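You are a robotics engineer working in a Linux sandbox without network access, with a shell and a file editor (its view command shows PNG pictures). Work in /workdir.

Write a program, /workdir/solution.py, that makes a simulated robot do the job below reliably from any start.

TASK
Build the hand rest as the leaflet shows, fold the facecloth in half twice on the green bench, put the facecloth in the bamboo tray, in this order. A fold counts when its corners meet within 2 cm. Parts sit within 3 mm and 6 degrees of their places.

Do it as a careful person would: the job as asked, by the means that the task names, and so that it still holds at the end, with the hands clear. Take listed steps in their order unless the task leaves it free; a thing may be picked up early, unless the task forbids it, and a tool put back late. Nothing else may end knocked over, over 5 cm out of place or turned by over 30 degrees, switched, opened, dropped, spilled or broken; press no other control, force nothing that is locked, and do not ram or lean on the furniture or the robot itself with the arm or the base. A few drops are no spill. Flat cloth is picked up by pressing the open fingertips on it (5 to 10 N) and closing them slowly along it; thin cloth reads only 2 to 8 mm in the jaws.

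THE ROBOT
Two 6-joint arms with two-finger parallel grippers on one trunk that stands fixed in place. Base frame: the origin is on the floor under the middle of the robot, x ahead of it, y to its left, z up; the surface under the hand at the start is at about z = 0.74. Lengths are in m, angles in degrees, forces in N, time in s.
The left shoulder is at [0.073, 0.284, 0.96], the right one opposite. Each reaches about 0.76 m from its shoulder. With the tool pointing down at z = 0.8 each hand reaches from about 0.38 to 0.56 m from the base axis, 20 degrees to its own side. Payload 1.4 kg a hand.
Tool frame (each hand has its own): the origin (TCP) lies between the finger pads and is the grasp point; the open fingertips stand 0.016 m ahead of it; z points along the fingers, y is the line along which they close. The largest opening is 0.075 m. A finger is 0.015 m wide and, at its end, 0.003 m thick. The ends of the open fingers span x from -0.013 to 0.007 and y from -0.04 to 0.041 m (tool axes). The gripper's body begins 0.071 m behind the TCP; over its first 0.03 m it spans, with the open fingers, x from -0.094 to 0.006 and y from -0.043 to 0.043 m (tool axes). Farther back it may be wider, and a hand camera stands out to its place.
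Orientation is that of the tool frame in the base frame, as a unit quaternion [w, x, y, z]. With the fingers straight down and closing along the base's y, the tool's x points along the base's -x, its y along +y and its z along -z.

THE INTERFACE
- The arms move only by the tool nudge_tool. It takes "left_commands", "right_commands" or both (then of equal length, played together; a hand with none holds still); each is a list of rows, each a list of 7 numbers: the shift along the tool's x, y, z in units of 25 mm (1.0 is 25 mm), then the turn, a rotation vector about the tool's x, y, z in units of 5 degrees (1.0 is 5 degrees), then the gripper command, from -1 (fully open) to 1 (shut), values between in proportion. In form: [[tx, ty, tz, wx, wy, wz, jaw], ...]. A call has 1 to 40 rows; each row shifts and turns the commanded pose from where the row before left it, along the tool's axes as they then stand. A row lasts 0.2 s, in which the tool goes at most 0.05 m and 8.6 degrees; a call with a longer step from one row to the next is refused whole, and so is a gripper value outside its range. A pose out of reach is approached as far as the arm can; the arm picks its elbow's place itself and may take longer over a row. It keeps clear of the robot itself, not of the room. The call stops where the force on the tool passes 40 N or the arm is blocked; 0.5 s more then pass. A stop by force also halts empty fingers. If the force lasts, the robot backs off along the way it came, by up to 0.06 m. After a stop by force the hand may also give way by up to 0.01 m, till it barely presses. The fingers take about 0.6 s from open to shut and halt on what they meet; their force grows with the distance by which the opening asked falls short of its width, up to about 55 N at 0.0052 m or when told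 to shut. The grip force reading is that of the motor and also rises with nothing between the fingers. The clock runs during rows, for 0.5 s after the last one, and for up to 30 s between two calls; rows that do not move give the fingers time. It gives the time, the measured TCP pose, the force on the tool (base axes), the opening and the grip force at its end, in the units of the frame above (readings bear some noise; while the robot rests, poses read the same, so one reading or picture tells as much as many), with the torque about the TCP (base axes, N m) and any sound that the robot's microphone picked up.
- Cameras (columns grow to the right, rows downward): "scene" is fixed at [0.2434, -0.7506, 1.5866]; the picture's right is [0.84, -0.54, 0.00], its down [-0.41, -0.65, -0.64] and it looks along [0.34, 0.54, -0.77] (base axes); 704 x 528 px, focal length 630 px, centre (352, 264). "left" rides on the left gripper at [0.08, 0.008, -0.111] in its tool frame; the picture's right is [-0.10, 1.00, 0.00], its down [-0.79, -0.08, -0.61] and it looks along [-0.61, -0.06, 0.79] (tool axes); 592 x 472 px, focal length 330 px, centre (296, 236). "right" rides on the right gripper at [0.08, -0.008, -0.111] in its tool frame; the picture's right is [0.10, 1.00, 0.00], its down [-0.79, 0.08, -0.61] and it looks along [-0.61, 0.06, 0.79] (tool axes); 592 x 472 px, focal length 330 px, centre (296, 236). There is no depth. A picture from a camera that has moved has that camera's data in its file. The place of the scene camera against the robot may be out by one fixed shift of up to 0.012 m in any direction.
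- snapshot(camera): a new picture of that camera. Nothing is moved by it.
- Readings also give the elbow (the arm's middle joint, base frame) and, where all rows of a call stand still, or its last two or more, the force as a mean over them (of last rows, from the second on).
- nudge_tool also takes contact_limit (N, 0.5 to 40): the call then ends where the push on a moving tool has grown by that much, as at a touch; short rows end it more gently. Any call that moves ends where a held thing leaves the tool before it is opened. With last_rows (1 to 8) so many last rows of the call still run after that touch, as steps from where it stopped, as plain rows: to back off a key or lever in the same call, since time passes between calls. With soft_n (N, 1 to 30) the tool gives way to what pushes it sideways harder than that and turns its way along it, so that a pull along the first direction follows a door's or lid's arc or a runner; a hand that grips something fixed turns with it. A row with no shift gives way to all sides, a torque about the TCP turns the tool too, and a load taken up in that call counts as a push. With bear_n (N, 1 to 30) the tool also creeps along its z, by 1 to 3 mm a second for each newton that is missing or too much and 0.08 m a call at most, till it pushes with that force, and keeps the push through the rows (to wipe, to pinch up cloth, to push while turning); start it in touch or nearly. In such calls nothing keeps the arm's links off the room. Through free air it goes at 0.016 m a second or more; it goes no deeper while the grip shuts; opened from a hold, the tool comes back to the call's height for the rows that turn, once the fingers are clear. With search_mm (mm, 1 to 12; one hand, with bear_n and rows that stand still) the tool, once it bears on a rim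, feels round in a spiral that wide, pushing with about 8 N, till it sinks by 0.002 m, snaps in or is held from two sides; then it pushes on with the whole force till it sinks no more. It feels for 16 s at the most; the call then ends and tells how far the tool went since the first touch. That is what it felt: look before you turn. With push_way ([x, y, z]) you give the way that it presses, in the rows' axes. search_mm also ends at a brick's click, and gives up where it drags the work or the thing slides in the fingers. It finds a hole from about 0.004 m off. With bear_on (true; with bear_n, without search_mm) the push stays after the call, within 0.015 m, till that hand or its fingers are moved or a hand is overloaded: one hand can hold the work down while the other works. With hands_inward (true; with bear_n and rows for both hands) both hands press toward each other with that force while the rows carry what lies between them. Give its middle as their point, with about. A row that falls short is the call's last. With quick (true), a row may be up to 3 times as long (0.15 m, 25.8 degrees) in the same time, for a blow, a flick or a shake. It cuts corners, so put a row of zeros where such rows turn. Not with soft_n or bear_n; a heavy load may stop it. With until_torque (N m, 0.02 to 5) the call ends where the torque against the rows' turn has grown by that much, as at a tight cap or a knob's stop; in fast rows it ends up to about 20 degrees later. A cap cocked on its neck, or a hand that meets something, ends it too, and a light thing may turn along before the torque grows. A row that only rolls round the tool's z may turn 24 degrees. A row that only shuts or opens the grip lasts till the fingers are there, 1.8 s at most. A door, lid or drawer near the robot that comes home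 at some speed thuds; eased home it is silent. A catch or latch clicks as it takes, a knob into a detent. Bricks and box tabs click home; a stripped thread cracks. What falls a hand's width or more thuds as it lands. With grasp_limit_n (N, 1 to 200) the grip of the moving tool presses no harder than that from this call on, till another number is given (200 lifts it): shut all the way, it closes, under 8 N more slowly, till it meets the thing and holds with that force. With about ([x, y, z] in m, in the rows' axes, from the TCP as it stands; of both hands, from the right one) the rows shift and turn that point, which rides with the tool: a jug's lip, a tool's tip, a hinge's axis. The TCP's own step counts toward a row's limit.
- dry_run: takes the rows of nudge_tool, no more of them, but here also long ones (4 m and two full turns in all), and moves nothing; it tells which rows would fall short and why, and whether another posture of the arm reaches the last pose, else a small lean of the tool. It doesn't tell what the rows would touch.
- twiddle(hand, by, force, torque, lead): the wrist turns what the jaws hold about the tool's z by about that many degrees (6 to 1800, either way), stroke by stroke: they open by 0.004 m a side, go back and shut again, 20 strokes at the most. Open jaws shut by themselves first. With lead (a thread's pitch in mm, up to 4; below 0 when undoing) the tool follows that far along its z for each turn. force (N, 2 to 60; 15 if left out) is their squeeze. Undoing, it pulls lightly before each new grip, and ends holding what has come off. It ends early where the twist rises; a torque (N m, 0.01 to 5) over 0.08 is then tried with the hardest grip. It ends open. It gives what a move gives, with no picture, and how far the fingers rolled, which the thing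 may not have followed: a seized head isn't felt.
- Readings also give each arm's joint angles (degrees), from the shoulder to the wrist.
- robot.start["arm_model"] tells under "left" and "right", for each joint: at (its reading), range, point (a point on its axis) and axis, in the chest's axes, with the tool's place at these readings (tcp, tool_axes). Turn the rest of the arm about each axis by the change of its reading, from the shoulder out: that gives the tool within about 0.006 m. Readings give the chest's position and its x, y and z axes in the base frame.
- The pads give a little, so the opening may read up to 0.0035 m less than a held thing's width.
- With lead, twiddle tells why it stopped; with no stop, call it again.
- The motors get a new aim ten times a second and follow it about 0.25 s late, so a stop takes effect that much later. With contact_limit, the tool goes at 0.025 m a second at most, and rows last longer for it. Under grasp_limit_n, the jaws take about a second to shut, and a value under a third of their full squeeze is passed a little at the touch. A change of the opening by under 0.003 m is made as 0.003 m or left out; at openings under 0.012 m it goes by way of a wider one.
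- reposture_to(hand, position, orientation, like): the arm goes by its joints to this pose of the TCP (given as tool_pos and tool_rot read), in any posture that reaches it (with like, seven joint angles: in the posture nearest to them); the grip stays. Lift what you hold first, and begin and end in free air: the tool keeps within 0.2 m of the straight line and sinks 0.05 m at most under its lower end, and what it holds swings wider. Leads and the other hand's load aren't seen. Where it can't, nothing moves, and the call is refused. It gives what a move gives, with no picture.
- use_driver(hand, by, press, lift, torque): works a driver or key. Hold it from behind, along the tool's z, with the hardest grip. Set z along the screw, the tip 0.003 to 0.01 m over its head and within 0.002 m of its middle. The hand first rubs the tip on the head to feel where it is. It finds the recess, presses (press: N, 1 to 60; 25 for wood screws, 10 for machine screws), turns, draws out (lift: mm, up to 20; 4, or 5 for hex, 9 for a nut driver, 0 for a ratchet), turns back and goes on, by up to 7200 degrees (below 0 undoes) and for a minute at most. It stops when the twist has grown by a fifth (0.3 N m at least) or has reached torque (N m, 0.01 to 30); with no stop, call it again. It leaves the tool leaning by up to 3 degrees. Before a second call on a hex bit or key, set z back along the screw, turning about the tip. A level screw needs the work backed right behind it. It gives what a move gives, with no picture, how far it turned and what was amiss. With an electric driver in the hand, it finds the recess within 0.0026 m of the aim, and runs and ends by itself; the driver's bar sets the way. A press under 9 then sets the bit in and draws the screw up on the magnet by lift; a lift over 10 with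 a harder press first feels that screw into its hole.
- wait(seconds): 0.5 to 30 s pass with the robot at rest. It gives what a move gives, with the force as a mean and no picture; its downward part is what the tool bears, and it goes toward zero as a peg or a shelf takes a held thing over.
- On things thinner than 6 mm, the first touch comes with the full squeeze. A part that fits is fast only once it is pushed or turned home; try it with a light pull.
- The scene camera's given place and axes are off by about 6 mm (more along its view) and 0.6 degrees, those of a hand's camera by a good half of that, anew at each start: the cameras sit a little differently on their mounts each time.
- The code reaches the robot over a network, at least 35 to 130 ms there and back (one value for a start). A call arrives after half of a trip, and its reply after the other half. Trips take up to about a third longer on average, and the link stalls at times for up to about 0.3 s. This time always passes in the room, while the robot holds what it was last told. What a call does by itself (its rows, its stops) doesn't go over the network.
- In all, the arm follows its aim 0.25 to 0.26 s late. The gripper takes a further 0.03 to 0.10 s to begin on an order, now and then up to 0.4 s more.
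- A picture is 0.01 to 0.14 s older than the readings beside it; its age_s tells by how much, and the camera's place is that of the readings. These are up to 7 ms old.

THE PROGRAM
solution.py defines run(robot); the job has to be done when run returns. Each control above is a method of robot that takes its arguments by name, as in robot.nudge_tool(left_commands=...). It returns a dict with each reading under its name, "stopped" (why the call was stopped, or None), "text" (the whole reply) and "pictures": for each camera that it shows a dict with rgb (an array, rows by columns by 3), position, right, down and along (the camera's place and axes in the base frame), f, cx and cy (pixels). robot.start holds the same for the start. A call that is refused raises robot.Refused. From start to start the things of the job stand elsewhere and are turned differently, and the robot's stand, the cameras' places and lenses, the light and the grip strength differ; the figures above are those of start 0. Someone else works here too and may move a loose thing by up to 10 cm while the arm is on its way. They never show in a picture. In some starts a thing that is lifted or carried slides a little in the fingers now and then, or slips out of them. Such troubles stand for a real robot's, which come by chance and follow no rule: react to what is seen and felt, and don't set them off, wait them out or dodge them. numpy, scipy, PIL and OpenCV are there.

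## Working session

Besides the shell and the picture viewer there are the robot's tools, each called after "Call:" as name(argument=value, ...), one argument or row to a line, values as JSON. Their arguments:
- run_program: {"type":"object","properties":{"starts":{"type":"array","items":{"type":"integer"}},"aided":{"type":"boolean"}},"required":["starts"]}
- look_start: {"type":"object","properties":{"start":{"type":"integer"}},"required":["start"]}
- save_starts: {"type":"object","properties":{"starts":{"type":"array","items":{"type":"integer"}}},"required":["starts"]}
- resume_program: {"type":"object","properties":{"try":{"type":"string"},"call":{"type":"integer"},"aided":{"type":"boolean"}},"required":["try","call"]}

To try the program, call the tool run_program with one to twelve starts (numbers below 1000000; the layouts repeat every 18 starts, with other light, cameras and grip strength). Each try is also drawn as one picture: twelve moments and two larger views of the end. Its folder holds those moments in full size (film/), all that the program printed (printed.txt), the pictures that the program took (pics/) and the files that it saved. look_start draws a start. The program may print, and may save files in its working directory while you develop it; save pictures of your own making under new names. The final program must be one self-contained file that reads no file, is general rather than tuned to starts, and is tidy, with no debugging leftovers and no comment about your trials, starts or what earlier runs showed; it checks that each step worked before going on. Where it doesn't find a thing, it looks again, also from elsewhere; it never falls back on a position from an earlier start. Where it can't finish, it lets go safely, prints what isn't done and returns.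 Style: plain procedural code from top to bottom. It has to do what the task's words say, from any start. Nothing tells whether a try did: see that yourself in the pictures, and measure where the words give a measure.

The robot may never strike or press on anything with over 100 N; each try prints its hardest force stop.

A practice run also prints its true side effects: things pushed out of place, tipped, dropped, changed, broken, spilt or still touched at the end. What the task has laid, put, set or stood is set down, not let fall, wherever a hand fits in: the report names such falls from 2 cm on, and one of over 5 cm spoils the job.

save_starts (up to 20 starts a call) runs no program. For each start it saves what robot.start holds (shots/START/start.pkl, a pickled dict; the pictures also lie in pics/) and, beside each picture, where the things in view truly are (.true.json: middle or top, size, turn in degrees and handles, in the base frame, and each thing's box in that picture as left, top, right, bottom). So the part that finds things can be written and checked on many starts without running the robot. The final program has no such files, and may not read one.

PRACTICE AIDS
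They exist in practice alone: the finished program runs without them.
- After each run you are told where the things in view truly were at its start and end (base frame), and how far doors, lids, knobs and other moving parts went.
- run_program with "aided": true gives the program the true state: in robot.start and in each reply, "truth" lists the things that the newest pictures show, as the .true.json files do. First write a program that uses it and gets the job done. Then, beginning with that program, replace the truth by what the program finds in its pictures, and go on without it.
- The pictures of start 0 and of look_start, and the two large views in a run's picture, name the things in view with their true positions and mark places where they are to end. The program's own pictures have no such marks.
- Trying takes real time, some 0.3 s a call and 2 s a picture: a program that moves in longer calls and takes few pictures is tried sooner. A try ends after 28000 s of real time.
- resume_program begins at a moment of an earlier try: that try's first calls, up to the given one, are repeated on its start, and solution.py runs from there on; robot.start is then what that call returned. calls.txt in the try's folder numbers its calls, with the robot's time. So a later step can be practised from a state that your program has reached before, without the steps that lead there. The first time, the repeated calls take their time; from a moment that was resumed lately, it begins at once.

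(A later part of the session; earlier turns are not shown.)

View /workdir/pics/leaf.png

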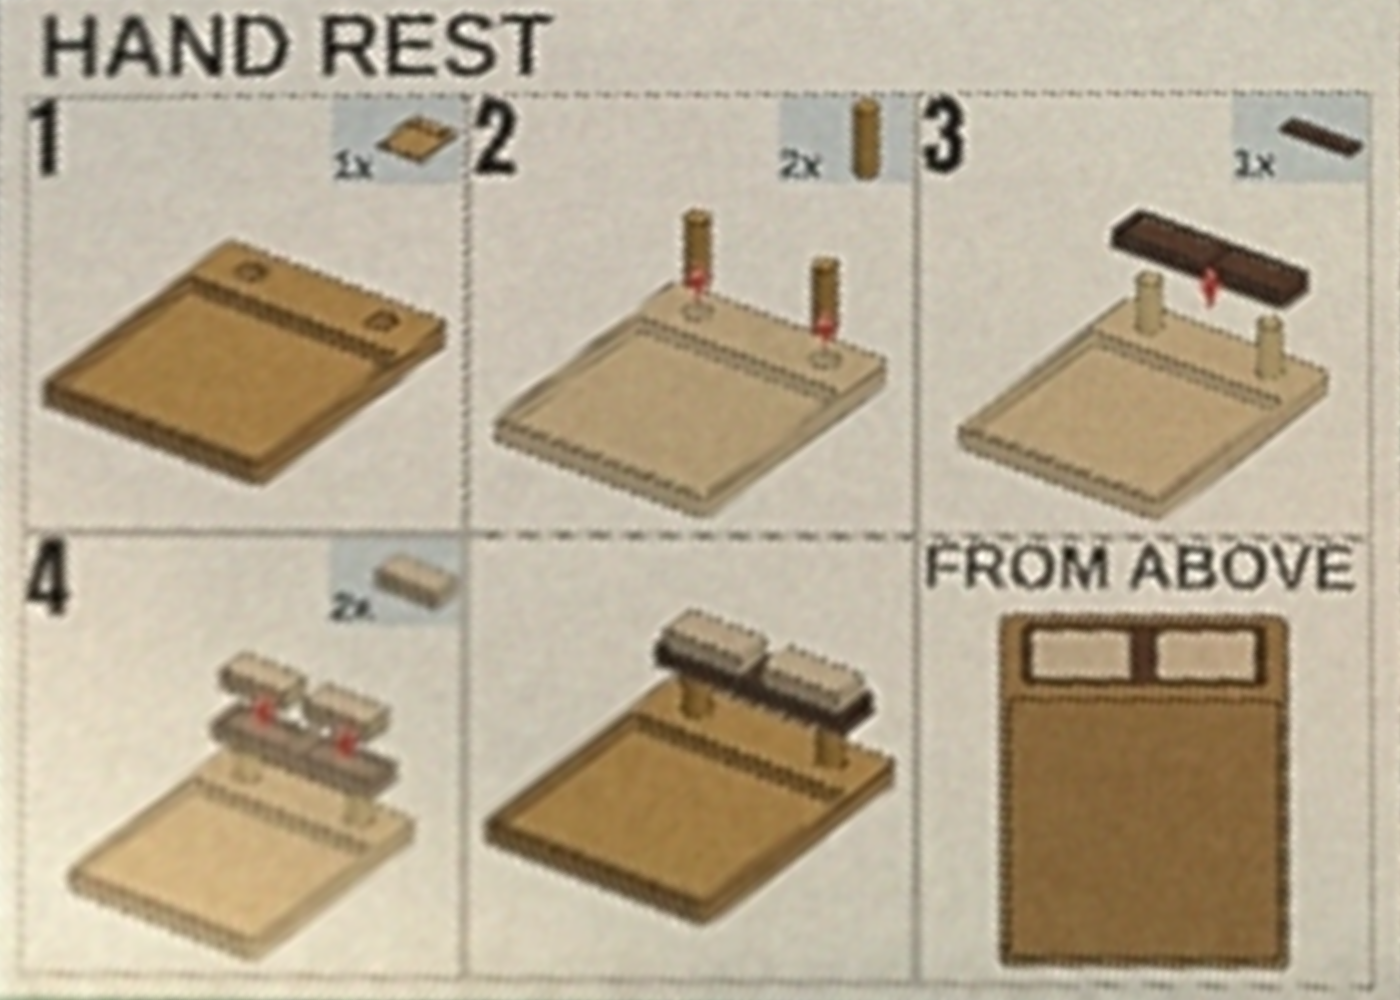

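```bash
cd /workdir; cat > solution.py <<'EOF'
import numpy as np, time, os, sys
def run(robot):
    print(os.getcwd(), sys.version, os.listdir('.'))
    print([a for a in dir(robot) if not a.startswith('_')])
    def show(tag, r):
        print(tag, r['t'], r['right_tool_pos'], r['right_tool_rot'], r['right_contact_force'], r['right_opening'], r['stopped'], list(r.get('pictures', {}).keys()), round(time.time()-t0,1))
    t0=time.time()
    show('start', robot.start)
    r = robot.nudge_tool(right_commands=[[0,0,0,0,0,0,-1]]); show('zero', r); print(r['text']); print(r.keys())
    r = robot.nudge_tool(right_commands=[[0,0,0,0,0,0,-1]]); show('zero', r)
    r = robot.nudge_tool(right_commands=[[0,0,0,0,0,0,-1]]); show('zero', r)
    r = robot.nudge_tool(right_commands=[[-1,0,0,0,0,0,-1]]*8); show('x+200', r)
    r = robot.nudge_tool(right_commands=[[0,0,0,0,0,0,-1]]); show('zero', r)
    r = robot.nudge_tool(right_commands=[[0,0,0,0,0,0,-1]]); show('zero', r)
    for i in range(6):
        r = robot.nudge_tool(right_commands=[[-0.04,0,0,0,0,0,-1]]); show('x+1', r)
    for i in range(6):
        r = robot.nudge_tool(right_commands=[[0.04,0,0,0,0,0,-1]]); show('x-1', r)
    for i in range(6):
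        r = robot.nudge_tool(right_commands=[[0,0.04,0,0,0,0,-1]]); show('y+1', r)
    for i in range(6):
        r = robot.nudge_tool(right_commands=[[0,0,0.04,0,0,0,-1]]); show('z-1', r)
    for i in range(6):
        r = robot.nudge_tool(right_commands=[[0,0,-0.04,0,0,0,-1]]); show('z+1', r)
    r = robot.dry_run(right_commands=[[-10,0,0,0,0,0,-1]]); print(r)
    r = robot.snapshot(camera='right'); print(r.keys(), r['text'], time.time()-t0)
    r = robot.wait(seconds=0.5); print(r['text'])
EOF
```

```text
(no output)
```

Call:
run_program(
  starts=[0],
  aided=true,
)

```text
start 0: the program ran to its end; ended at 31 s after 39 calls; force stops 0; side effects: none; picture: runs/002_start0/film.png
truly, at the start (base frame, m): walnut bridge middle [0.447, -0.419, 0.756], turned 155.0 degrees; brass leg middle [0.553, -0.314, 0.782], turned -26.0 degrees; brass leg middle [0.473, -0.275, 0.782], turned -26.0 degrees; wrist cushion middle [0.532, -0.375, 0.759], turned 152.0 degrees; wrist cushion middle [0.429, -0.325, 0.759], turned 156.0 degrees; facecloth middle [0.479, 0.193, 0.755], its own corners [[0.428, 0.248, 0.743], [0.363, 0.136, 0.752], [0.596, 0.139, 0.743], [0.561, 0.338, 0.746]], 48% lying open; green bench top [0.578, -0.053, 0.74], turned -90.0 degrees; bamboo tray top [0.471, -0.369, 0.747], turned 154.0 degrees; bamboo tray middle [0.458, -0.396, 0.751], turned 154.0 degrees
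truly, at the end (base frame, m): walnut bridge middle [0.447, -0.419, 0.756], turned 155.0 degrees; brass leg middle [0.553, -0.314, 0.782], turned -26.0 degrees; brass leg middle [0.473, -0.275, 0.782], turned -26.0 degrees; wrist cushion middle [0.532, -0.375, 0.759], turned 152.0 degrees; wrist cushion middle [0.429, -0.325, 0.759], turned 156.0 degrees; facecloth middle [0.479, 0.193, 0.755], its own corners [[0.428, 0.248, 0.743], [0.363, 0.136, 0.752], [0.596, 0.139, 0.743], [0.561, 0.338, 0.746]], 48% lying open; green bench top [0.578, -0.053, 0.74], turned -90.0 degrees; bamboo tray top [0.471, -0.369, 0.747], turned 154.0 degrees; bamboo tray middle [0.458, -0.396, 0.751], turned 154.0 degrees; hand rest leaflet middle [0.779, -0.225, 0.873], turned -81.0 degrees
 at the shoulder); short by 0.245 m and 0.0 degrees; no clear posture reaches the last pose from here)', 'truth': [{'name': 'walnut bridge', 'centre': [0.447, -0.419, 0.756], 'size': [0.198, 0.05, 0.019], 'yaw': 155.0, 'tilt': 0, 'foot_top_z': [0.747, 0.766]}, {'name': 'brass leg', 'centre': [0.553, -0.314, 0.782], 'size': [0.024, 0.024, 0.07], 'yaw': -26.0, 'tilt': 0, 'foot_top_z': [0.747, 0.817]}, {'name': 'brass leg', 'centre': [0.473, -0.275, 0.782], 'size': [0.024, 0.024, 0.07], 'yaw': -26.0, 'tilt': 0, 'foot_top_z': [0.747, 0.817]}, {'name': 'wrist cushion', 'centre': [0.532, -0.375, 0.759], 'size': [0.08, 0.038, 0.024], 'yaw': 152.0, 'tilt': 0, 'foot_top_z': [0.747, 0.771]}, {'name': 'wrist cushion', 'centre': [0.429, -0.325, 0.759], 'size': [0.08, 0.038, 0.024], 'yaw': 156.0, 'tilt': 0, 'foot_top_z': [0.747, 0.771]}, {'name': 'facecloth', 'centre': [0.479, 0.193, 0.755], 'corners': [[0.363, 0.136, 0.752], [0.599, 0.103, 0.743], [0.561, 0.338, 0.746], [0.401, 0.26, 0.754]], 'top_z': 0.794, 'own_corners':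 [[0.428, 0.248, 0.743], [0.363, 0.136, 0.752], [0.596, 0.139, 0.743], [0.561, 0.338, 0.746]], 'lies_open': 0.48}, {'name': 'green bench', 'top': [0.578, -0.053, 0.74], 'size': [0.847, 0.695], 'yaw': -90.0}, {'name': 'bamboo tray', 'top': [0.471, -0.369, 0.747], 'size': [0.216, 0.206], 'yaw': 154.0}, {'name': 'bamboo tray', 'centre': [0.458, -0.396, 0.751], 'size': [0.235, 0.286, 0.022], 'yaw': 154.0, 'tilt': 0, 'foot_top_z': [0.74, 0.762]}, {'name': 'hand rest leaflet', 'centre': [0.779, -0.225, 0.873], 'size': [0.42, 0.193, 0.265], 'yaw': -81.0, 'tilt': 0, 'foot_top_z': [0.74, 1.005]}], 'pictures': {}}
dict_keys(['stopped', 'text', 'taken', 'truth', 'pictures']) taken 33.99695563316345
t: 31.1
left_tool_pos: [0.2716, -0.0195, 0.9829]
left_tool_rot: [-0.001, 0.001, 1.0, -0.003]
left_contact_force: [-0.2, -0.8, 0.1]
left_mean force: [0.29, -0.48, 0.05]
left_ft_torque: [0.0, 0.0, -0.01]
left_opening: 0.075
left_finger_force: 0.1
left_joint angles: [51.2, 31.8, 0.0, 63.1, 84.9, 89.7, 51.1]
left_elbow: [0.1601, 0.1759, 1.1839]
right_tool_pos: [0.4712, -0.312, 0.9591]
right_tool_rot: [0.01, -0.004, 1.0, 0.002]
right_contact_force: [0.5, 0.4, 1.3]
right_mean force: [0.09, -0.12, 0.0]
right_ft_torque: [0.01, 0.01, 0.0]
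right_opening: 0.075
right_finger_force: 0.0
right_joint angles: [-1.6, 44.1, 0.0, 48.1, 86.7, 89.7, -2.1]
right_elbow: [0.264, -0.306, 1.15]
chest position: [-0.0, -0.0, 0.96]
chest axes: [[1.0, 0.0, 0.0], [0.0, 1.0, 0.0], [0.0, 0.0, 1.0]]
```

```bash
cd /workdir; ls -R runs/002_start0 | head -40; cut -c1-420 runs/002_start0/printed.txt; head -5 runs/002_start0/calls.txt
```

```text
runs/002_start0:
calls.txt
film
film.png
pics
printed.txt
solution.py

runs/002_start0/film:
00_0s.png
01_5s.png
02_5s.png
03_11s.png
04_11s.png
05_16s.png
06_16s.png
07_22s.png
08_22s.png
09_27s.png
10_27s.png
11_31s.png

runs/002_start0/pics:
000_left.json
000_left.png
000_right.json
000_right.png
000_scene.json
000_scene.png
043_right.json
043_right.png
/workdir/runs/002_start0 3.13.15 (main, Aug  5 2026, 12:25:43) [GCC 15.3.0] ['.link', 'solution.py', 'printed.txt', 'pics']
['Refused', 'start']
start 0.0 [0.272, -0.3186, 0.9587] [0.003, -0.003, 1.0, 0.002] [0.3, -0.6, 0.2] 0.075 None ['scene', 'right', 'left'] 0.0
zero 0.8 [0.2719, -0.3186, 0.9587] [0.003, -0.003, 1.0, 0.002] [-0.3, -0.2, -0.3] 0.075 None [] 0.8
t: 0.8
left_tool_pos: [0.2716, -0.0196, 0.9829]
left_tool_rot: [-0.001, 0.001, 1.0, -0.003]
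left_contact_force: [-0.9, -0.1, 0.1]
left_mean force: [0.05, -0.33, 0.13]
left_ft_torque: [0.02, 0.0, 0.0]
left_opening: 0.075
left_finger_force: 0.2
left_joint angles: [51.2, 31.8, 0.0, 63.1, 84.9, 89.7, 51.1]
left_elbow: [0.1601, 0.1759, 1.1839]
right_tool_pos: [0.2719, -0.3186, 0.9587]
right_tool_rot: [0.003, -0.003, 1.0, 0.002]
right_contact_force: [-0.3, -0.2, -0.3]
right_mean force: [-0.11, -0.15, 0.09]
right_ft_torque: [-0.03, 0.0, -0.03]
right_opening: 0.075
right_finger_force: 0.0
right_joint angles: [-4.3, -3.4, 0.0, 112.7, 70.4, 89.8, -4.7]
right_elbow: [0.0641, -0.3001, 1.2241]
right joints allow a turn about the tool's z of: [130.0, -120.0]
chest position: [-0.0, -0.0, 0.96]
chest axes: [[1.0, 0.0, 0.0], [0.0, 1.0, 0.0], [0.0, 0.0, 1.0]]
dict_keys(['stopped', 'text', 't', 'left_tool_pos', 'left_tool_rot', 'left_contact_force', 'left_mean force', 'left_ft_torque', 'left_opening', 'left_finger_force', 'left_joint angles', 'left_elbow', 'right_tool_pos', 'right_tool_rot', 'right_contact_force', 'right_mean force', 'right_ft_torque', 'right_opening', 'right_finger_force', 'right_joint angles', 'right_elbow', "right joints allow a turn about the tool's z 
zero 1.5 [0.2719, -0.3186, 0.9587] [0.003, -0.003, 1.0, 0.002] [-0.3, -1.4, 1.1] 0.075 None [] 1.5
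zero 2.3 [0.2719, -0.3186, 0.9587] [0.003, -0.003, 1.0, 0.002] [0.3, -0.9, -0.1] 0.075 None [] 2.2
x+200 4.5 [0.4718, -0.3189, 0.961] [0.009, -0.003, 1.0, 0.002] [-4.3, 0.3, -2.1] 0.075 None [] 4.0
zero 5.3 [0.4723, -0.3189, 0.961] [0.009, -0.004, 1.0, 0.002] [-2.7, -0.4, -0.9] 0.075 None [] 4.6
zero 6.0 [0.4723, -0.3189, 0.961] [0.009, -0.004, 1.0, 0.002] [-1.3, 0.2, -1.0] 0.075 None [] 5.8
x+1 6.9 [0.4749, -0.3183, 0.9605] [0.013, -0.004, 1.0, 0.001] [4.8, -0.3, 2.3] 0.075 None [] 6.5
x+1 7.7 [0.4741, -0.3179, 0.9598] [0.01, -0.004, 1.0, 0.002] [-2.8, -0.5, -1.1] 0.075 None [] 7.1
x+1 8.5 [0.4744, -0.318, 0.9599] [0.011, -0.004, 1.0, 0.002] [-0.8, 0.1, -0.4] 0.075 None [] 7.8
x+1 9.2 [0.4747, -0.318, 0.9591] [0.01, -0.004, 1.0, 0.002] [-0.9, -0.7, -0.7] 0.075 None [] 8.5
x+1 10.0 [0.4777, -0.318, 0.9594] [0.016, -0.005, 1.0, 0.001] [4.2, 0.2, 1.5] 0.075 None [] 9.2
x+1 10.8 [0.4767, -0.3182, 0.9582] [0.012, -0.004, 1.0, 0.002] [0.0, -0.2, 0.1] 0.075 None [] 9.9
x-1 11.6 [0.4762, -0.3174, 0.9582] [0.011, -0.004, 1.0, 0.002] [-0.6, 0.5, -1.1] 0.075 None [] 11.0
x-1 12.3 [0.4761, -0.3186, 0.9576] [0.011, -0.003, 1.0, 0.002] [4.4, -0.4, 1.1] 0.075 None [] 11.9
x-1 13.2 [0.473, -0.3175, 0.9565] [0.005, -0.003, 1.0, 0.003] [-5.4, -0.9, -1.8] 0.075 None [] 12.8
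x-1 14.0 [0.4735, -0.3177, 0.957] [0.006, -0.004, 1.0, 0.002] [-0.2, 0.2, -0.4] 0.075 None [] 13.7
x-1 14.7 [0.4716, -0.3178, 0.9554] [0.004, -0.004, 1.0, 0.002] [1.7, -0.9, 1.1] 0.075 None [] 14.7
x-1 15.5 [0.4698, -0.3178, 0.9549] [0.001, -0.004, 1.0, 0.003] [2.6, -0.9, 0.6] 0.075 None [] 15.6
y+1 16.3 [0.4686, -0.3173, 0.9548] [0.0, -0.004, 1.0, 0.003] [1.4, -1.1, 1.1] 0.075 None [] 16.4
y+1 17.1 [0.4685, -0.3172, 0.9553] [0.002, -0.004, 1.0, 0.003] [5.5, -0.5, 2.1] 0.075 None [] 17.9
y+1 17.9 [0.4678, -0.3155, 0.9545] [-0.001, -0.004, 1.0, 0.002] [-3.3, -1.0, -1.2] 0.075 None [] 18.7
y+1 18.7 [0.4683, -0.3155, 0.9548] [0.001, -0.004, 1.0, 0.003] [0.9, 0.0, 0.0] 0.075 None [] 19.5
y+1 19.5 [0.4685, -0.314, 0.9554] [0.003, -0.005, 1.0, 0.003] [3.8, -0.9, 1.7] 0.075 None [] 20.5
y+1 20.2 [0.4684, -0.3136, 0.9556] [0.002, -0.005, 1.0, 0.003] [0.2, -0.3, -0.3] 0.075 None [] 21.4
z-1 21.0 [0.4691, -0.3136, 0.9556] [0.003, -0.005, 1.0, 0.003] [1.2, -0.3, -0.1] 0.075 None [] 22.2
z-1 21.9 [0.4692, -0.3132, 0.9557] [0.003, -0.005, 1.0, 0.003] [4.4, -0.1, 1.7] 0.075 None [] 23.2
z-1 22.6 [0.4683, -0.3129, 0.9531] [0.001, -0.005, 1.0, 0.003] [2.2, -0.1, 0.6] 0.075 None [] 24.6
z-1 23.4 [0.4685, -0.3121, 0.9514] [0.001, -0.005, 1.0, 0.003] [1.9, -0.6, 0.2] 0.075 None [] 25.3
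z-1 24.2 [0.4684, -0.3124, 0.9513] [0.001, -0.005, 1.0, 0.003] [-0.1, 0.2, -1.1] 0.075 None [] 26.2
z-1 25.0 [0.4691, -0.312, 0.9511] [0.002, -0.005, 1.0, 0.003] [0.0, 0.8, 0.0] 0.075 None [] 27.2
z+1 25.7 [0.4691, -0.312, 0.9511] [0.002, -0.005, 1.0, 0.003] [0.4, -0.4, -0.3] 0.075 None [] 28.0
z+1 26.6 [0.4697, -0.3118, 0.9522] [0.004, -0.005, 1.0, 0.003] [-1.0, -0.5, -0.3] 0.075 None [] 29.0
z+1 27.4 [0.4695, -0.3118, 0.9522] [0.003, -0.005, 1.0, 0.003] [-4.0, 0.4, -1.6] 0.075 None [] 29.9
z+1 28.2 [0.4703, -0.3122, 0.9546] [0.006, -0.004, 1.0, 0.002] [-1.1, 0.5, -0.8] 0.075 None [] 31.2
z+1 28.9 [0.47, -0.3114, 0.9551] [0.005, -0.005, 1.0, 0.002] [-2.7, 0.0, -0.8] 0.075 None [] 31.9
z+1 29.9 [0.4718, -0.3114, 0.9593] [0.011, -0.005, 1.0, 0.002] [4.4, -0.9, 1.4] 0.075 None [] 32.9
{'stopped': None, 'text': 'right hand would fall short: row 1 (row 1: joint 4 at its end (1 is at the shoulder); short by 0.245 m and 0.0 degrees; no clear posture reaches the last pose from here)', 'right hand would fall short': 'row 1 (row 1: joint 4 at its end (1 is at the shoulder); short by 0.245 m and 0.0 degrees; no clear posture reaches the last pose from here)', 'truth': [{'name': 'walnut bridge', 'centre': 
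dict_keys(['stopped', 'text', 'taken', 'truth', 'pictures']) taken 33.99695563316345
t: 31.1
left_tool_pos: [0.2716, -0.0195, 0.9829]
left_tool_rot: [-0.001, 0.001, 1.0, -0.003]
left_contact_force: [-0.2, -0.8, 0.1]
left_mean force: [0.29, -0.48, 0.05]
left_ft_torque: [0.0, 0.0, -0.01]
left_opening: 0.075
left_finger_force: 0.1
left_joint angles: [51.2, 31.8, 0.0, 63.1, 84.9, 89.7, 51.1]
left_elbow: [0.1601, 0.1759, 1.1839]
right_tool_pos: [0.4712, -0.312, 0.9591]
right_tool_rot: [0.01, -0.004, 1.0, 0.002]
right_contact_force: [0.5, 0.4, 1.3]
right_mean force: [0.09, -0.12, 0.0]
right_ft_torque: [0.01, 0.01, 0.0]
right_opening: 0.075
right_finger_force: 0.0
right_joint angles: [-1.6, 44.1, 0.0, 48.1, 86.7, 89.7, -2.1]
right_elbow: [0.264, -0.306, 1.15]
chest position: [-0.0, -0.0, 0.96]
chest axes: [[1.0, 0.0, 0.0], [0.0, 1.0, 0.0], [0.0, 0.0, 1.0]]
1 0.8 s nudge_tool
2 1.5 s nudge_tool
3 2.3 s nudge_tool
4 4.5 s nudge_tool
5 5.3 s nudge_tool
```

```bash
mkdir -p /workdir/src /workdir/exp; cd /workdir; python3 - <<'EOF'
import pickle,numpy as np
for s in [0,1,5,17]:
  d=pickle.load(open(f'shots/{s}/start.pkl','rb'))
  for h in ['left','right']:
    m=d['arm_model'][h]; P=np.array(m['point']); A=np.array(m['axis']); T=np.array(m['tool_axes']); tcp=np.array(m['tcp'])
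    z=T[2]; z2=T[:,2]
    # wrist centre
    a=A[5]; W=P[5]+a*np.dot(P[6]-P[5],a)
    up=P[3]-P[1]; fo=P[4]-P[3]
    print(s,h,m['at'],'r0',np.linalg.norm((P[1]-P[0])[:2]).round(4),'l1',np.linalg.norm(up).round(4),'l2',np.linalg.norm(fo).round(4),'l3',np.linalg.norm(W-P[4]).round(4),'l4',np.linalg.norm(tcp-W).round(4))
    e=np.array([A[1][1],-A[1][0],0])
    ang=lambda v: np.degrees(np.arctan2(v@e,v[2]))
    print('   up',ang(up).round(2),'fo',ang(fo).round(2),'l3',ang(W-P[4]).round(2),'az',np.degrees(np.arctan2(e[1],e[0])).round(2), d[h+'_tool_pos'], tcp+[0,0,.96], d[h+'_tool_rot'])
    p=d['pictures'][h]
    from scipy.spatial.transform import Rotation as Rot
    q=d[h+'_tool_rot']; R=Rot.from_quat([q[1],q[2],q[3],q[0]]).as_matrix()
    print('   cam',(R.T@(p['position']-d[h+'_tool_pos'])).round(4),(R.T@p['right']).round(3),(R.T@p['along']).round(3))
EOF
```

```text
0 left [51.22, 31.78, 0.0, 63.13, 84.88, 89.66, 51.09] r0 0.02 l1 0.264 l2 0.2523 l3 0.0741 l4 0.172
   up 31.79 fo 81.13 l3 179.81 az -51.21 [0.2717, -0.0195, 0.9829] [ 0.2715 -0.0195  0.9831] [-0.001, 0.001, 1.0, -0.003]
   cam [ 0.0802  0.008  -0.1111] [-0.098  0.995 -0.001] [-0.611 -0.059  0.79 ]
0 right [-4.32, -3.43, 0.0, 112.7, 70.43, 89.77, -4.7] r0 0.02 l1 0.264 l2 0.2523 l3 0.074 l4 0.172
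   up -3.42 fo 95.5 l3 179.76 az -4.32 [0.272, -0.3186, 0.9587] [ 0.2718 -0.3189  0.9588] [0.003, -0.003, 1.0, 0.002]
   cam [ 0.0795 -0.0085 -0.111 ] [ 0.098  0.995 -0.001] [-0.61   0.061  0.79 ]
1 left [44.02, 17.32, 0.0, 78.87, 83.44, 90.32, 43.94] r0 0.02 l1 0.264 l2 0.2523 l3 0.074 l4 0.1721
   up 17.32 fo 82.41 l3 179.63 az -44.02 [0.2684, 0.0572, 1.0043] [0.2685 0.0574 1.0046] [0.004, 0.001, 1.0, 0.0]
   cam [ 0.08    0.0081 -0.1111] [-0.098  0.995  0.001] [-0.61  -0.061  0.79 ]
1 right [-44.95, 23.74, 0.0, 80.61, 75.14, 91.01, -44.77] r0 0.02 l1 0.264 l2 0.2522 l3 0.074 l4 0.1721
   up 23.74 fo 90.61 l3 179.48 az -44.95 [0.2833, -0.5708, 0.959] [ 0.2833 -0.5709  0.959 ] [-0.002, 0.002, 1.0, -0.01]
   cam [ 0.0794 -0.0081 -0.1111] [ 0.097  0.995 -0.001] [-0.608  0.06   0.792]
5 left [45.12, 19.05, 0.0, 86.98, 73.71, 89.67, 44.93] r0 0.02 l1 0.264 l2 0.2522 l3 0.074 l4 0.172
   up 19.06 fo 92.27 l3 179.74 az -45.12 [0.2686, 0.0448, 0.9593] [0.2688 0.0449 0.9593] [-0.001, 0.002, 1.0, -0.003]
   cam [ 0.0805  0.0084 -0.1109] [-0.096  0.995  0.   ] [-0.609 -0.059  0.791]
5 right [12.85, 9.02, 0.0, 99.63, 71.17, 89.55, 12.9] r0 0.02 l1 0.264 l2 0.2523 l3 0.074 l4 0.1721
   up 9.01 fo 94.87 l3 179.79 az 12.84 [0.3211, -0.2289, 0.9588] [ 0.3213 -0.229   0.9589] [0.001, 0.0, 1.0, 0.004]
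   cam [ 0.0806 -0.0074 -0.1112] [ 0.097  0.995 -0.002] [-0.607  0.06   0.792]
17 left [-3.03, 3.61, 0.0, 95.4, 80.78, 90.29, -3.04] r0 0.02 l1 0.264 l2 0.2522 l3 0.0741 l4 0.172
   up 3.61 fo 85.25 l3 179.79 az 3.03 [0.3044, 0.3162, 1.0039] [0.3044 0.3161 1.0039] [0.002, 0.0, 1.0, 0.003]
   cam [ 0.0807  0.008  -0.1109] [-0.097  0.995  0.   ] [-0.609 -0.059  0.791]
17 right [-8.79, 7.39, 0.0, 102.34, 70.5, 90.49, -8.66] r0 0.02 l1 0.264 l2 0.2522 l3 0.074 l4 0.172
   up 7.38 fo 95.96 l3 -179.83 az -8.8 [0.3162, -0.3475, 0.9554] [ 0.3161 -0.3477  0.9555] [-0.003, 0.001, 1.0, -0.003]
   cam [ 0.0816 -0.0082 -0.1111] [0.098 0.995 0.001] [-0.609  0.059  0.791]
```

```bash
cd /workdir; cat > src/a_base.py <<'EOF'
import cv2
import numpy as np
from scipy import ndimage
from scipy.optimize import least_squares
from scipy.spatial.transform import Rotation

UP = np.array([0.0, 0.0, 1.0])
HANDS = ("left", "right")
MAX_OPENING = 0.075
TIP = 0.016
S = {}


# ---------------------------------------------------------------- geometry

def unit(v):
    v = np.asarray(v, float)
    return v / max(np.linalg.norm(v), 1e-12)


def wrap(angle, period=360.0):
    return (angle + period / 2) % period - period / 2


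def way(heading):
    return np.array([np.cos(np.radians(heading)), np.sin(np.radians(heading)), 0.0])


def heading_of(v):
    return float(np.degrees(np.arctan2(v[1], v[0])))


def turn(axis, degrees):
    return Rotation.from_rotvec(unit(axis) * np.radians(degrees)).as_matrix()


def rotvec(R):
    return Rotation.from_matrix(R).as_rotvec()


def frame(R, p):
    T = np.eye(4)
    T[:3, :3] = R
    T[:3, 3] = p
    return T


def inverse(T):
    return frame(T[:3, :3].T, -T[:3, :3].T @ T[:3, 3])


def apply(T, points):
    return np.asarray(points, float) @ T[:3, :3].T + T[:3, 3]


def shifted(T, v):
    return frame(T[:3, :3], T[:3, 3] + v)


def blend(A, B, s):
    R = A[:3, :3] @ Rotation.from_rotvec(s * rotvec(A[:3, :3].T @ B[:3, :3])).as_matrix()
    return frame(R, (1 - s) * A[:3, 3] + s * B[:3, 3])


def down_pose(p, heading, pitch=0.0, roll=0.0):
    """Fingers down, camera looking along heading; pitch swings the tips that way, roll to its left."""
    ahead, left = way(heading), way(heading + 90)
    R = np.column_stack([-ahead, left, -UP])
    return frame(turn(ahead, roll) @ turn(left, -pitch) @ R, p)


# ---------------------------------------------------------------- arm model

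def read_arm_model(start):
    chest = frame(np.array(start["chest axes"]).T, start["chest position"])
    S["arm"] = {}
    for hand in HANDS:
        model = start["arm_model"][hand]
        P, A, at = apply(chest, model["point"]), np.array(model["axis"]), model["at"]
        wrist = P[5] + A[5] * np.dot(P[6] - P[5], A[5])
        upper, fore = P[3] - P[1], P[4] - P[3]
        bend = np.degrees(np.arccos(np.dot(unit(upper), unit(fore))))
        S["arm"][hand] = dict(
            base=np.array([P[0][0], P[0][1], P[1][2]]), offset=np.linalg.norm((P[1] - P[0])[:2]),
            links=[np.linalg.norm(v) for v in (upper, fore, wrist - P[4], apply(chest, model["tcp"]) - wrist)],
            kink=at[3] - bend, range=np.array(model["range"])[[0, 1, 3, 4, 5, 6]], sign=A[0][2])


def joints(hand, T):
    """Joint angles for a tool pose and the length by which the arm could still stretch."""
    arm = S["arm"][hand]
    l1, l2, l3, l4 = arm["links"]
    z = T[:3, 2]
    w = T[:3, 3] - l4 * z - arm["base"]
    azimuth = heading_of(w)
    out, side = way(azimuth), way(azimuth + 90)
    slope = np.arctan2(z @ out, z[2]) % (2 * np.pi)
    r = w @ out - arm["offset"] - l3 * np.sin(slope)
    h = w[2] - l3 * np.cos(slope)
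    d = np.hypot(r, h)
    bend = np.arccos(np.clip((d * d - l1 * l1 - l2 * l2) / (2 * l1 * l2), -1, 1))
    q2 = np.degrees(np.arctan2(r, h) - np.arctan2(l2 * np.sin(bend), l1 + l2 * np.cos(bend)))
    q3 = np.degrees(bend) + arm["kink"]
    q5 = 90 + np.degrees(np.arcsin(np.clip(z @ side, -1, 1))) * arm["sign"]
    y0 = unit(side - z * (z @ side))
    q6 = np.degrees(np.arctan2(np.cross(y0, T[:3, 1]) @ z, y0 @ T[:3, 1])) * arm["sign"]
    return np.array([azimuth * arm["sign"], q2, q3, np.degrees(slope) - q2 - q3, q5, q6]), l1 + l2 - d


def slack(hand, T):
    """Degrees left to the nearest joint stop; a nearly straight arm counts as a stop."""
    q, stretch = joints(hand, T)
    limits = S["arm"][hand]["range"]
    return min((q - limits[:, 0]).min(), (limits[:, 1] - q).min(), 1000 * (stretch - 0.008))


# ---------------------------------------------------------------- moving

def take(reply):
    S["now"] = reply
    return reply


def pose(hand):
    w, x, y, z = S["now"][hand + "_tool_rot"]
    return frame(Rotation.from_quat([x, y, z, w]).as_matrix(), S["now"][hand + "_tool_pos"])


def opening(hand):
    return S["now"][hand + "_opening"]


def jaw_value(width):
    return float(np.clip(1 - 2 * width / MAX_OPENING, -1, 1))


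def row(A, B, width):
    D = inverse(A) @ B
    return [*map(float, D[:3, 3] / 0.025), *map(float, np.degrees(rotvec(D[:3, :3])) / 5), jaw_value(width)]


def play(paths, widths=None, **options):
    """Run each hand through its list of commanded poses, one a row."""
    rows = {}
    for hand, path in paths.items():
        asked = np.broadcast_to((widths or {}).get(hand, S["jaw"][hand]), len(path))
        rows[hand] = [row(A, B, w) for A, B, w in zip([S["aim"][hand]] + list(path), path, asked)]
        S["jaw"][hand] = float(asked[-1])
    count = len(next(iter(rows.values())))
    for i in range(0, count, 40):
        reply = take(S["robot"].nudge_tool(**{h + "_commands": r[i:i + 40] for h, r in rows.items()}, **options))
        if reply["stopped"]:
            break
    for hand, path in paths.items():
        S["aim"][hand] = pose(hand) if reply["stopped"] or options.get("bear_n") else path[-1]
    return reply


def route(start, goals, speed, spin=30.0, count=None):
    """Poses along straight legs through the goals, eased at both ends."""
    knots = [start] + list(goals)
    times = [max(np.linalg.norm(B[:3, 3] - A[:3, 3]) / speed,
                 np.degrees(np.linalg.norm(rotvec(A[:3, :3].T @ B[:3, :3]))) / spin, 1e-6)
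             for A, B in zip(knots, knots[1:])]
    ends = np.concatenate([[0], np.cumsum(times)])
    n = count or int(np.ceil(ends[-1] / 0.2)) + 2
    steps = np.minimum(np.minimum(np.arange(n) + 1, n - np.arange(n)), 2.0) ** 1.3
    path = []
    for t in np.cumsum(steps) / steps.sum() * ends[-1]:
        k = min(np.searchsorted(ends, t, side="right") - 1, len(times) - 1)
        path.append(blend(knots[k], knots[k + 1], min((t - ends[k]) / times[k], 1.0)))
    return path


def move(hand, *goals, speed=0.18, width=None, **options):
    path = route(S["aim"][hand], goals, speed)
    return play({hand: path}, None if width is None else {hand: width}, **options)


def move_both(goals, speed=0.18, widths=None, **options):
    count = max(len(route(S["aim"][h], g, speed)) for h, g in goals.items())
    return play({h: route(S["aim"][h], g, speed, count=count) for h, g in goals.items()}, widths, **options)


def set_jaws(hand, width, rows=1, **options):
    widths = np.linspace(S["jaw"][hand], width, rows + 1)[1:]
    return play({hand: [S["aim"][hand]] * rows}, {hand: widths}, **options)


def begin(robot):
    S.clear()
    S["robot"] = robot
    take(robot.start)
    read_arm_model(robot.start)
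    S["aim"] = {hand: pose(hand) for hand in HANDS}
    S["jaw"] = {hand: MAX_OPENING for hand in HANDS}
EOF
cat > src/z_dev.py <<'EOF'


# ---------------------------------------------------------------- dev only
import pickle, time, os
np.set_printoptions(precision=4, suppress=True, linewidth=200)

def truth(name, key='centre'):
    return [t for t in S['truth'] if t['name'] == name and key in t]

def snap(cam, tag=''):
    r = S['robot'].snapshot(camera=cam)
    if 'truth' in r: S['truth'] = r['truth']
    p = r['pictures'][cam]
    n = S['n'] = S.get('n', 0) + 1
    rec = dict(pic=p, cam=cam, tag=tag, truth=r.get('truth'), now={k: v for k, v in S['now'].items() if k not in ('pictures', 'text', 'truth', 'arm_model')})
    pickle.dump(rec, open(f'snap_{n:03d}_{cam}_{tag}.pkl', 'wb'))
    return p

def show(tag, hand):
    r = S['now']
    D = inverse(S['aim'][hand]) @ pose(hand)
    print(f"{tag:14s} t={r['t']:.1f} p={np.array(r[hand+'_tool_pos'])} err={((pose(hand)[:3,3]-S['aim'][hand][:3,3])*1000).round(1)} rot={np.degrees(rotvec(D[:3,:3])).round(1)} F={r[hand+'_contact_force']} open={r[hand+'_opening']} ff={r[hand+'_finger_force']} stop={r['stopped']}")

def dev_begin(robot):
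    st = robot.start
    if 'arm_model' not in st:
        st = dict(st); st['arm_model'] = pickle.load(open('/workdir/shots/0/start.pkl', 'rb'))['arm_model']
        class R: pass
        robot.start = st
    begin(robot)
    S['truth'] = robot.start.get('truth')
EOF
cat > build.sh <<'EOF'
#!/bin/bash
# usage: build.sh exp/file.py  -> solution.py = library + dev helpers + experiment
cd /workdir
cat src/[a-y]_*.py src/z_dev.py "$1" > solution.py && python3 -c "import ast;ast.parse(open('solution.py').read())"
EOF
chmod +x build.sh
cat > exp/e1.py <<'EOF'

def run(robot):
    dev_begin(robot)
    t0 = time.time()
    for h in HANDS: print(joints(h, pose(h)), S['now'][h+'_joint angles'])
    tray = np.array(truth('bamboo tray')[0]['centre']); cloth = np.array(truth('facecloth')[0]['centre'])
    for h, c in (('right', tray), ('left', cloth)):
        b = S['arm'][h]['base']; az = heading_of(c - b)
        for (back, z, dh, pitch, roll) in [(0.05, 0.98, 0, -15, 0), (0.05, 1.03, 0, 0, 0), (0.02, 0.90, 0, 0, 0), (0.0, 0.90, 60, 0, 0), (0.0, 0.90, -60, 0, 10), (0.06, 0.87, 0, 20, 0)]:
            T = down_pose(np.array([*(c - back * way(az))[:2], z]), az + dh, pitch, roll)
            print('slack', slack(h, T))
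            if slack(h, T) < 1: continue
            move(h, T); show('look', h); print(joints(h, pose(h))[0], S['now'][h+'_joint angles'])
            snap(h, 'look')
        move(h, down_pose(b * [1, 1, 0] + [0.25, 0, 0.97], 0))
    snap('scene')
    print('wall', time.time() - t0, S['now']['t'])
EOF
./build.sh exp/e1.py
```

```text
(no output)
```

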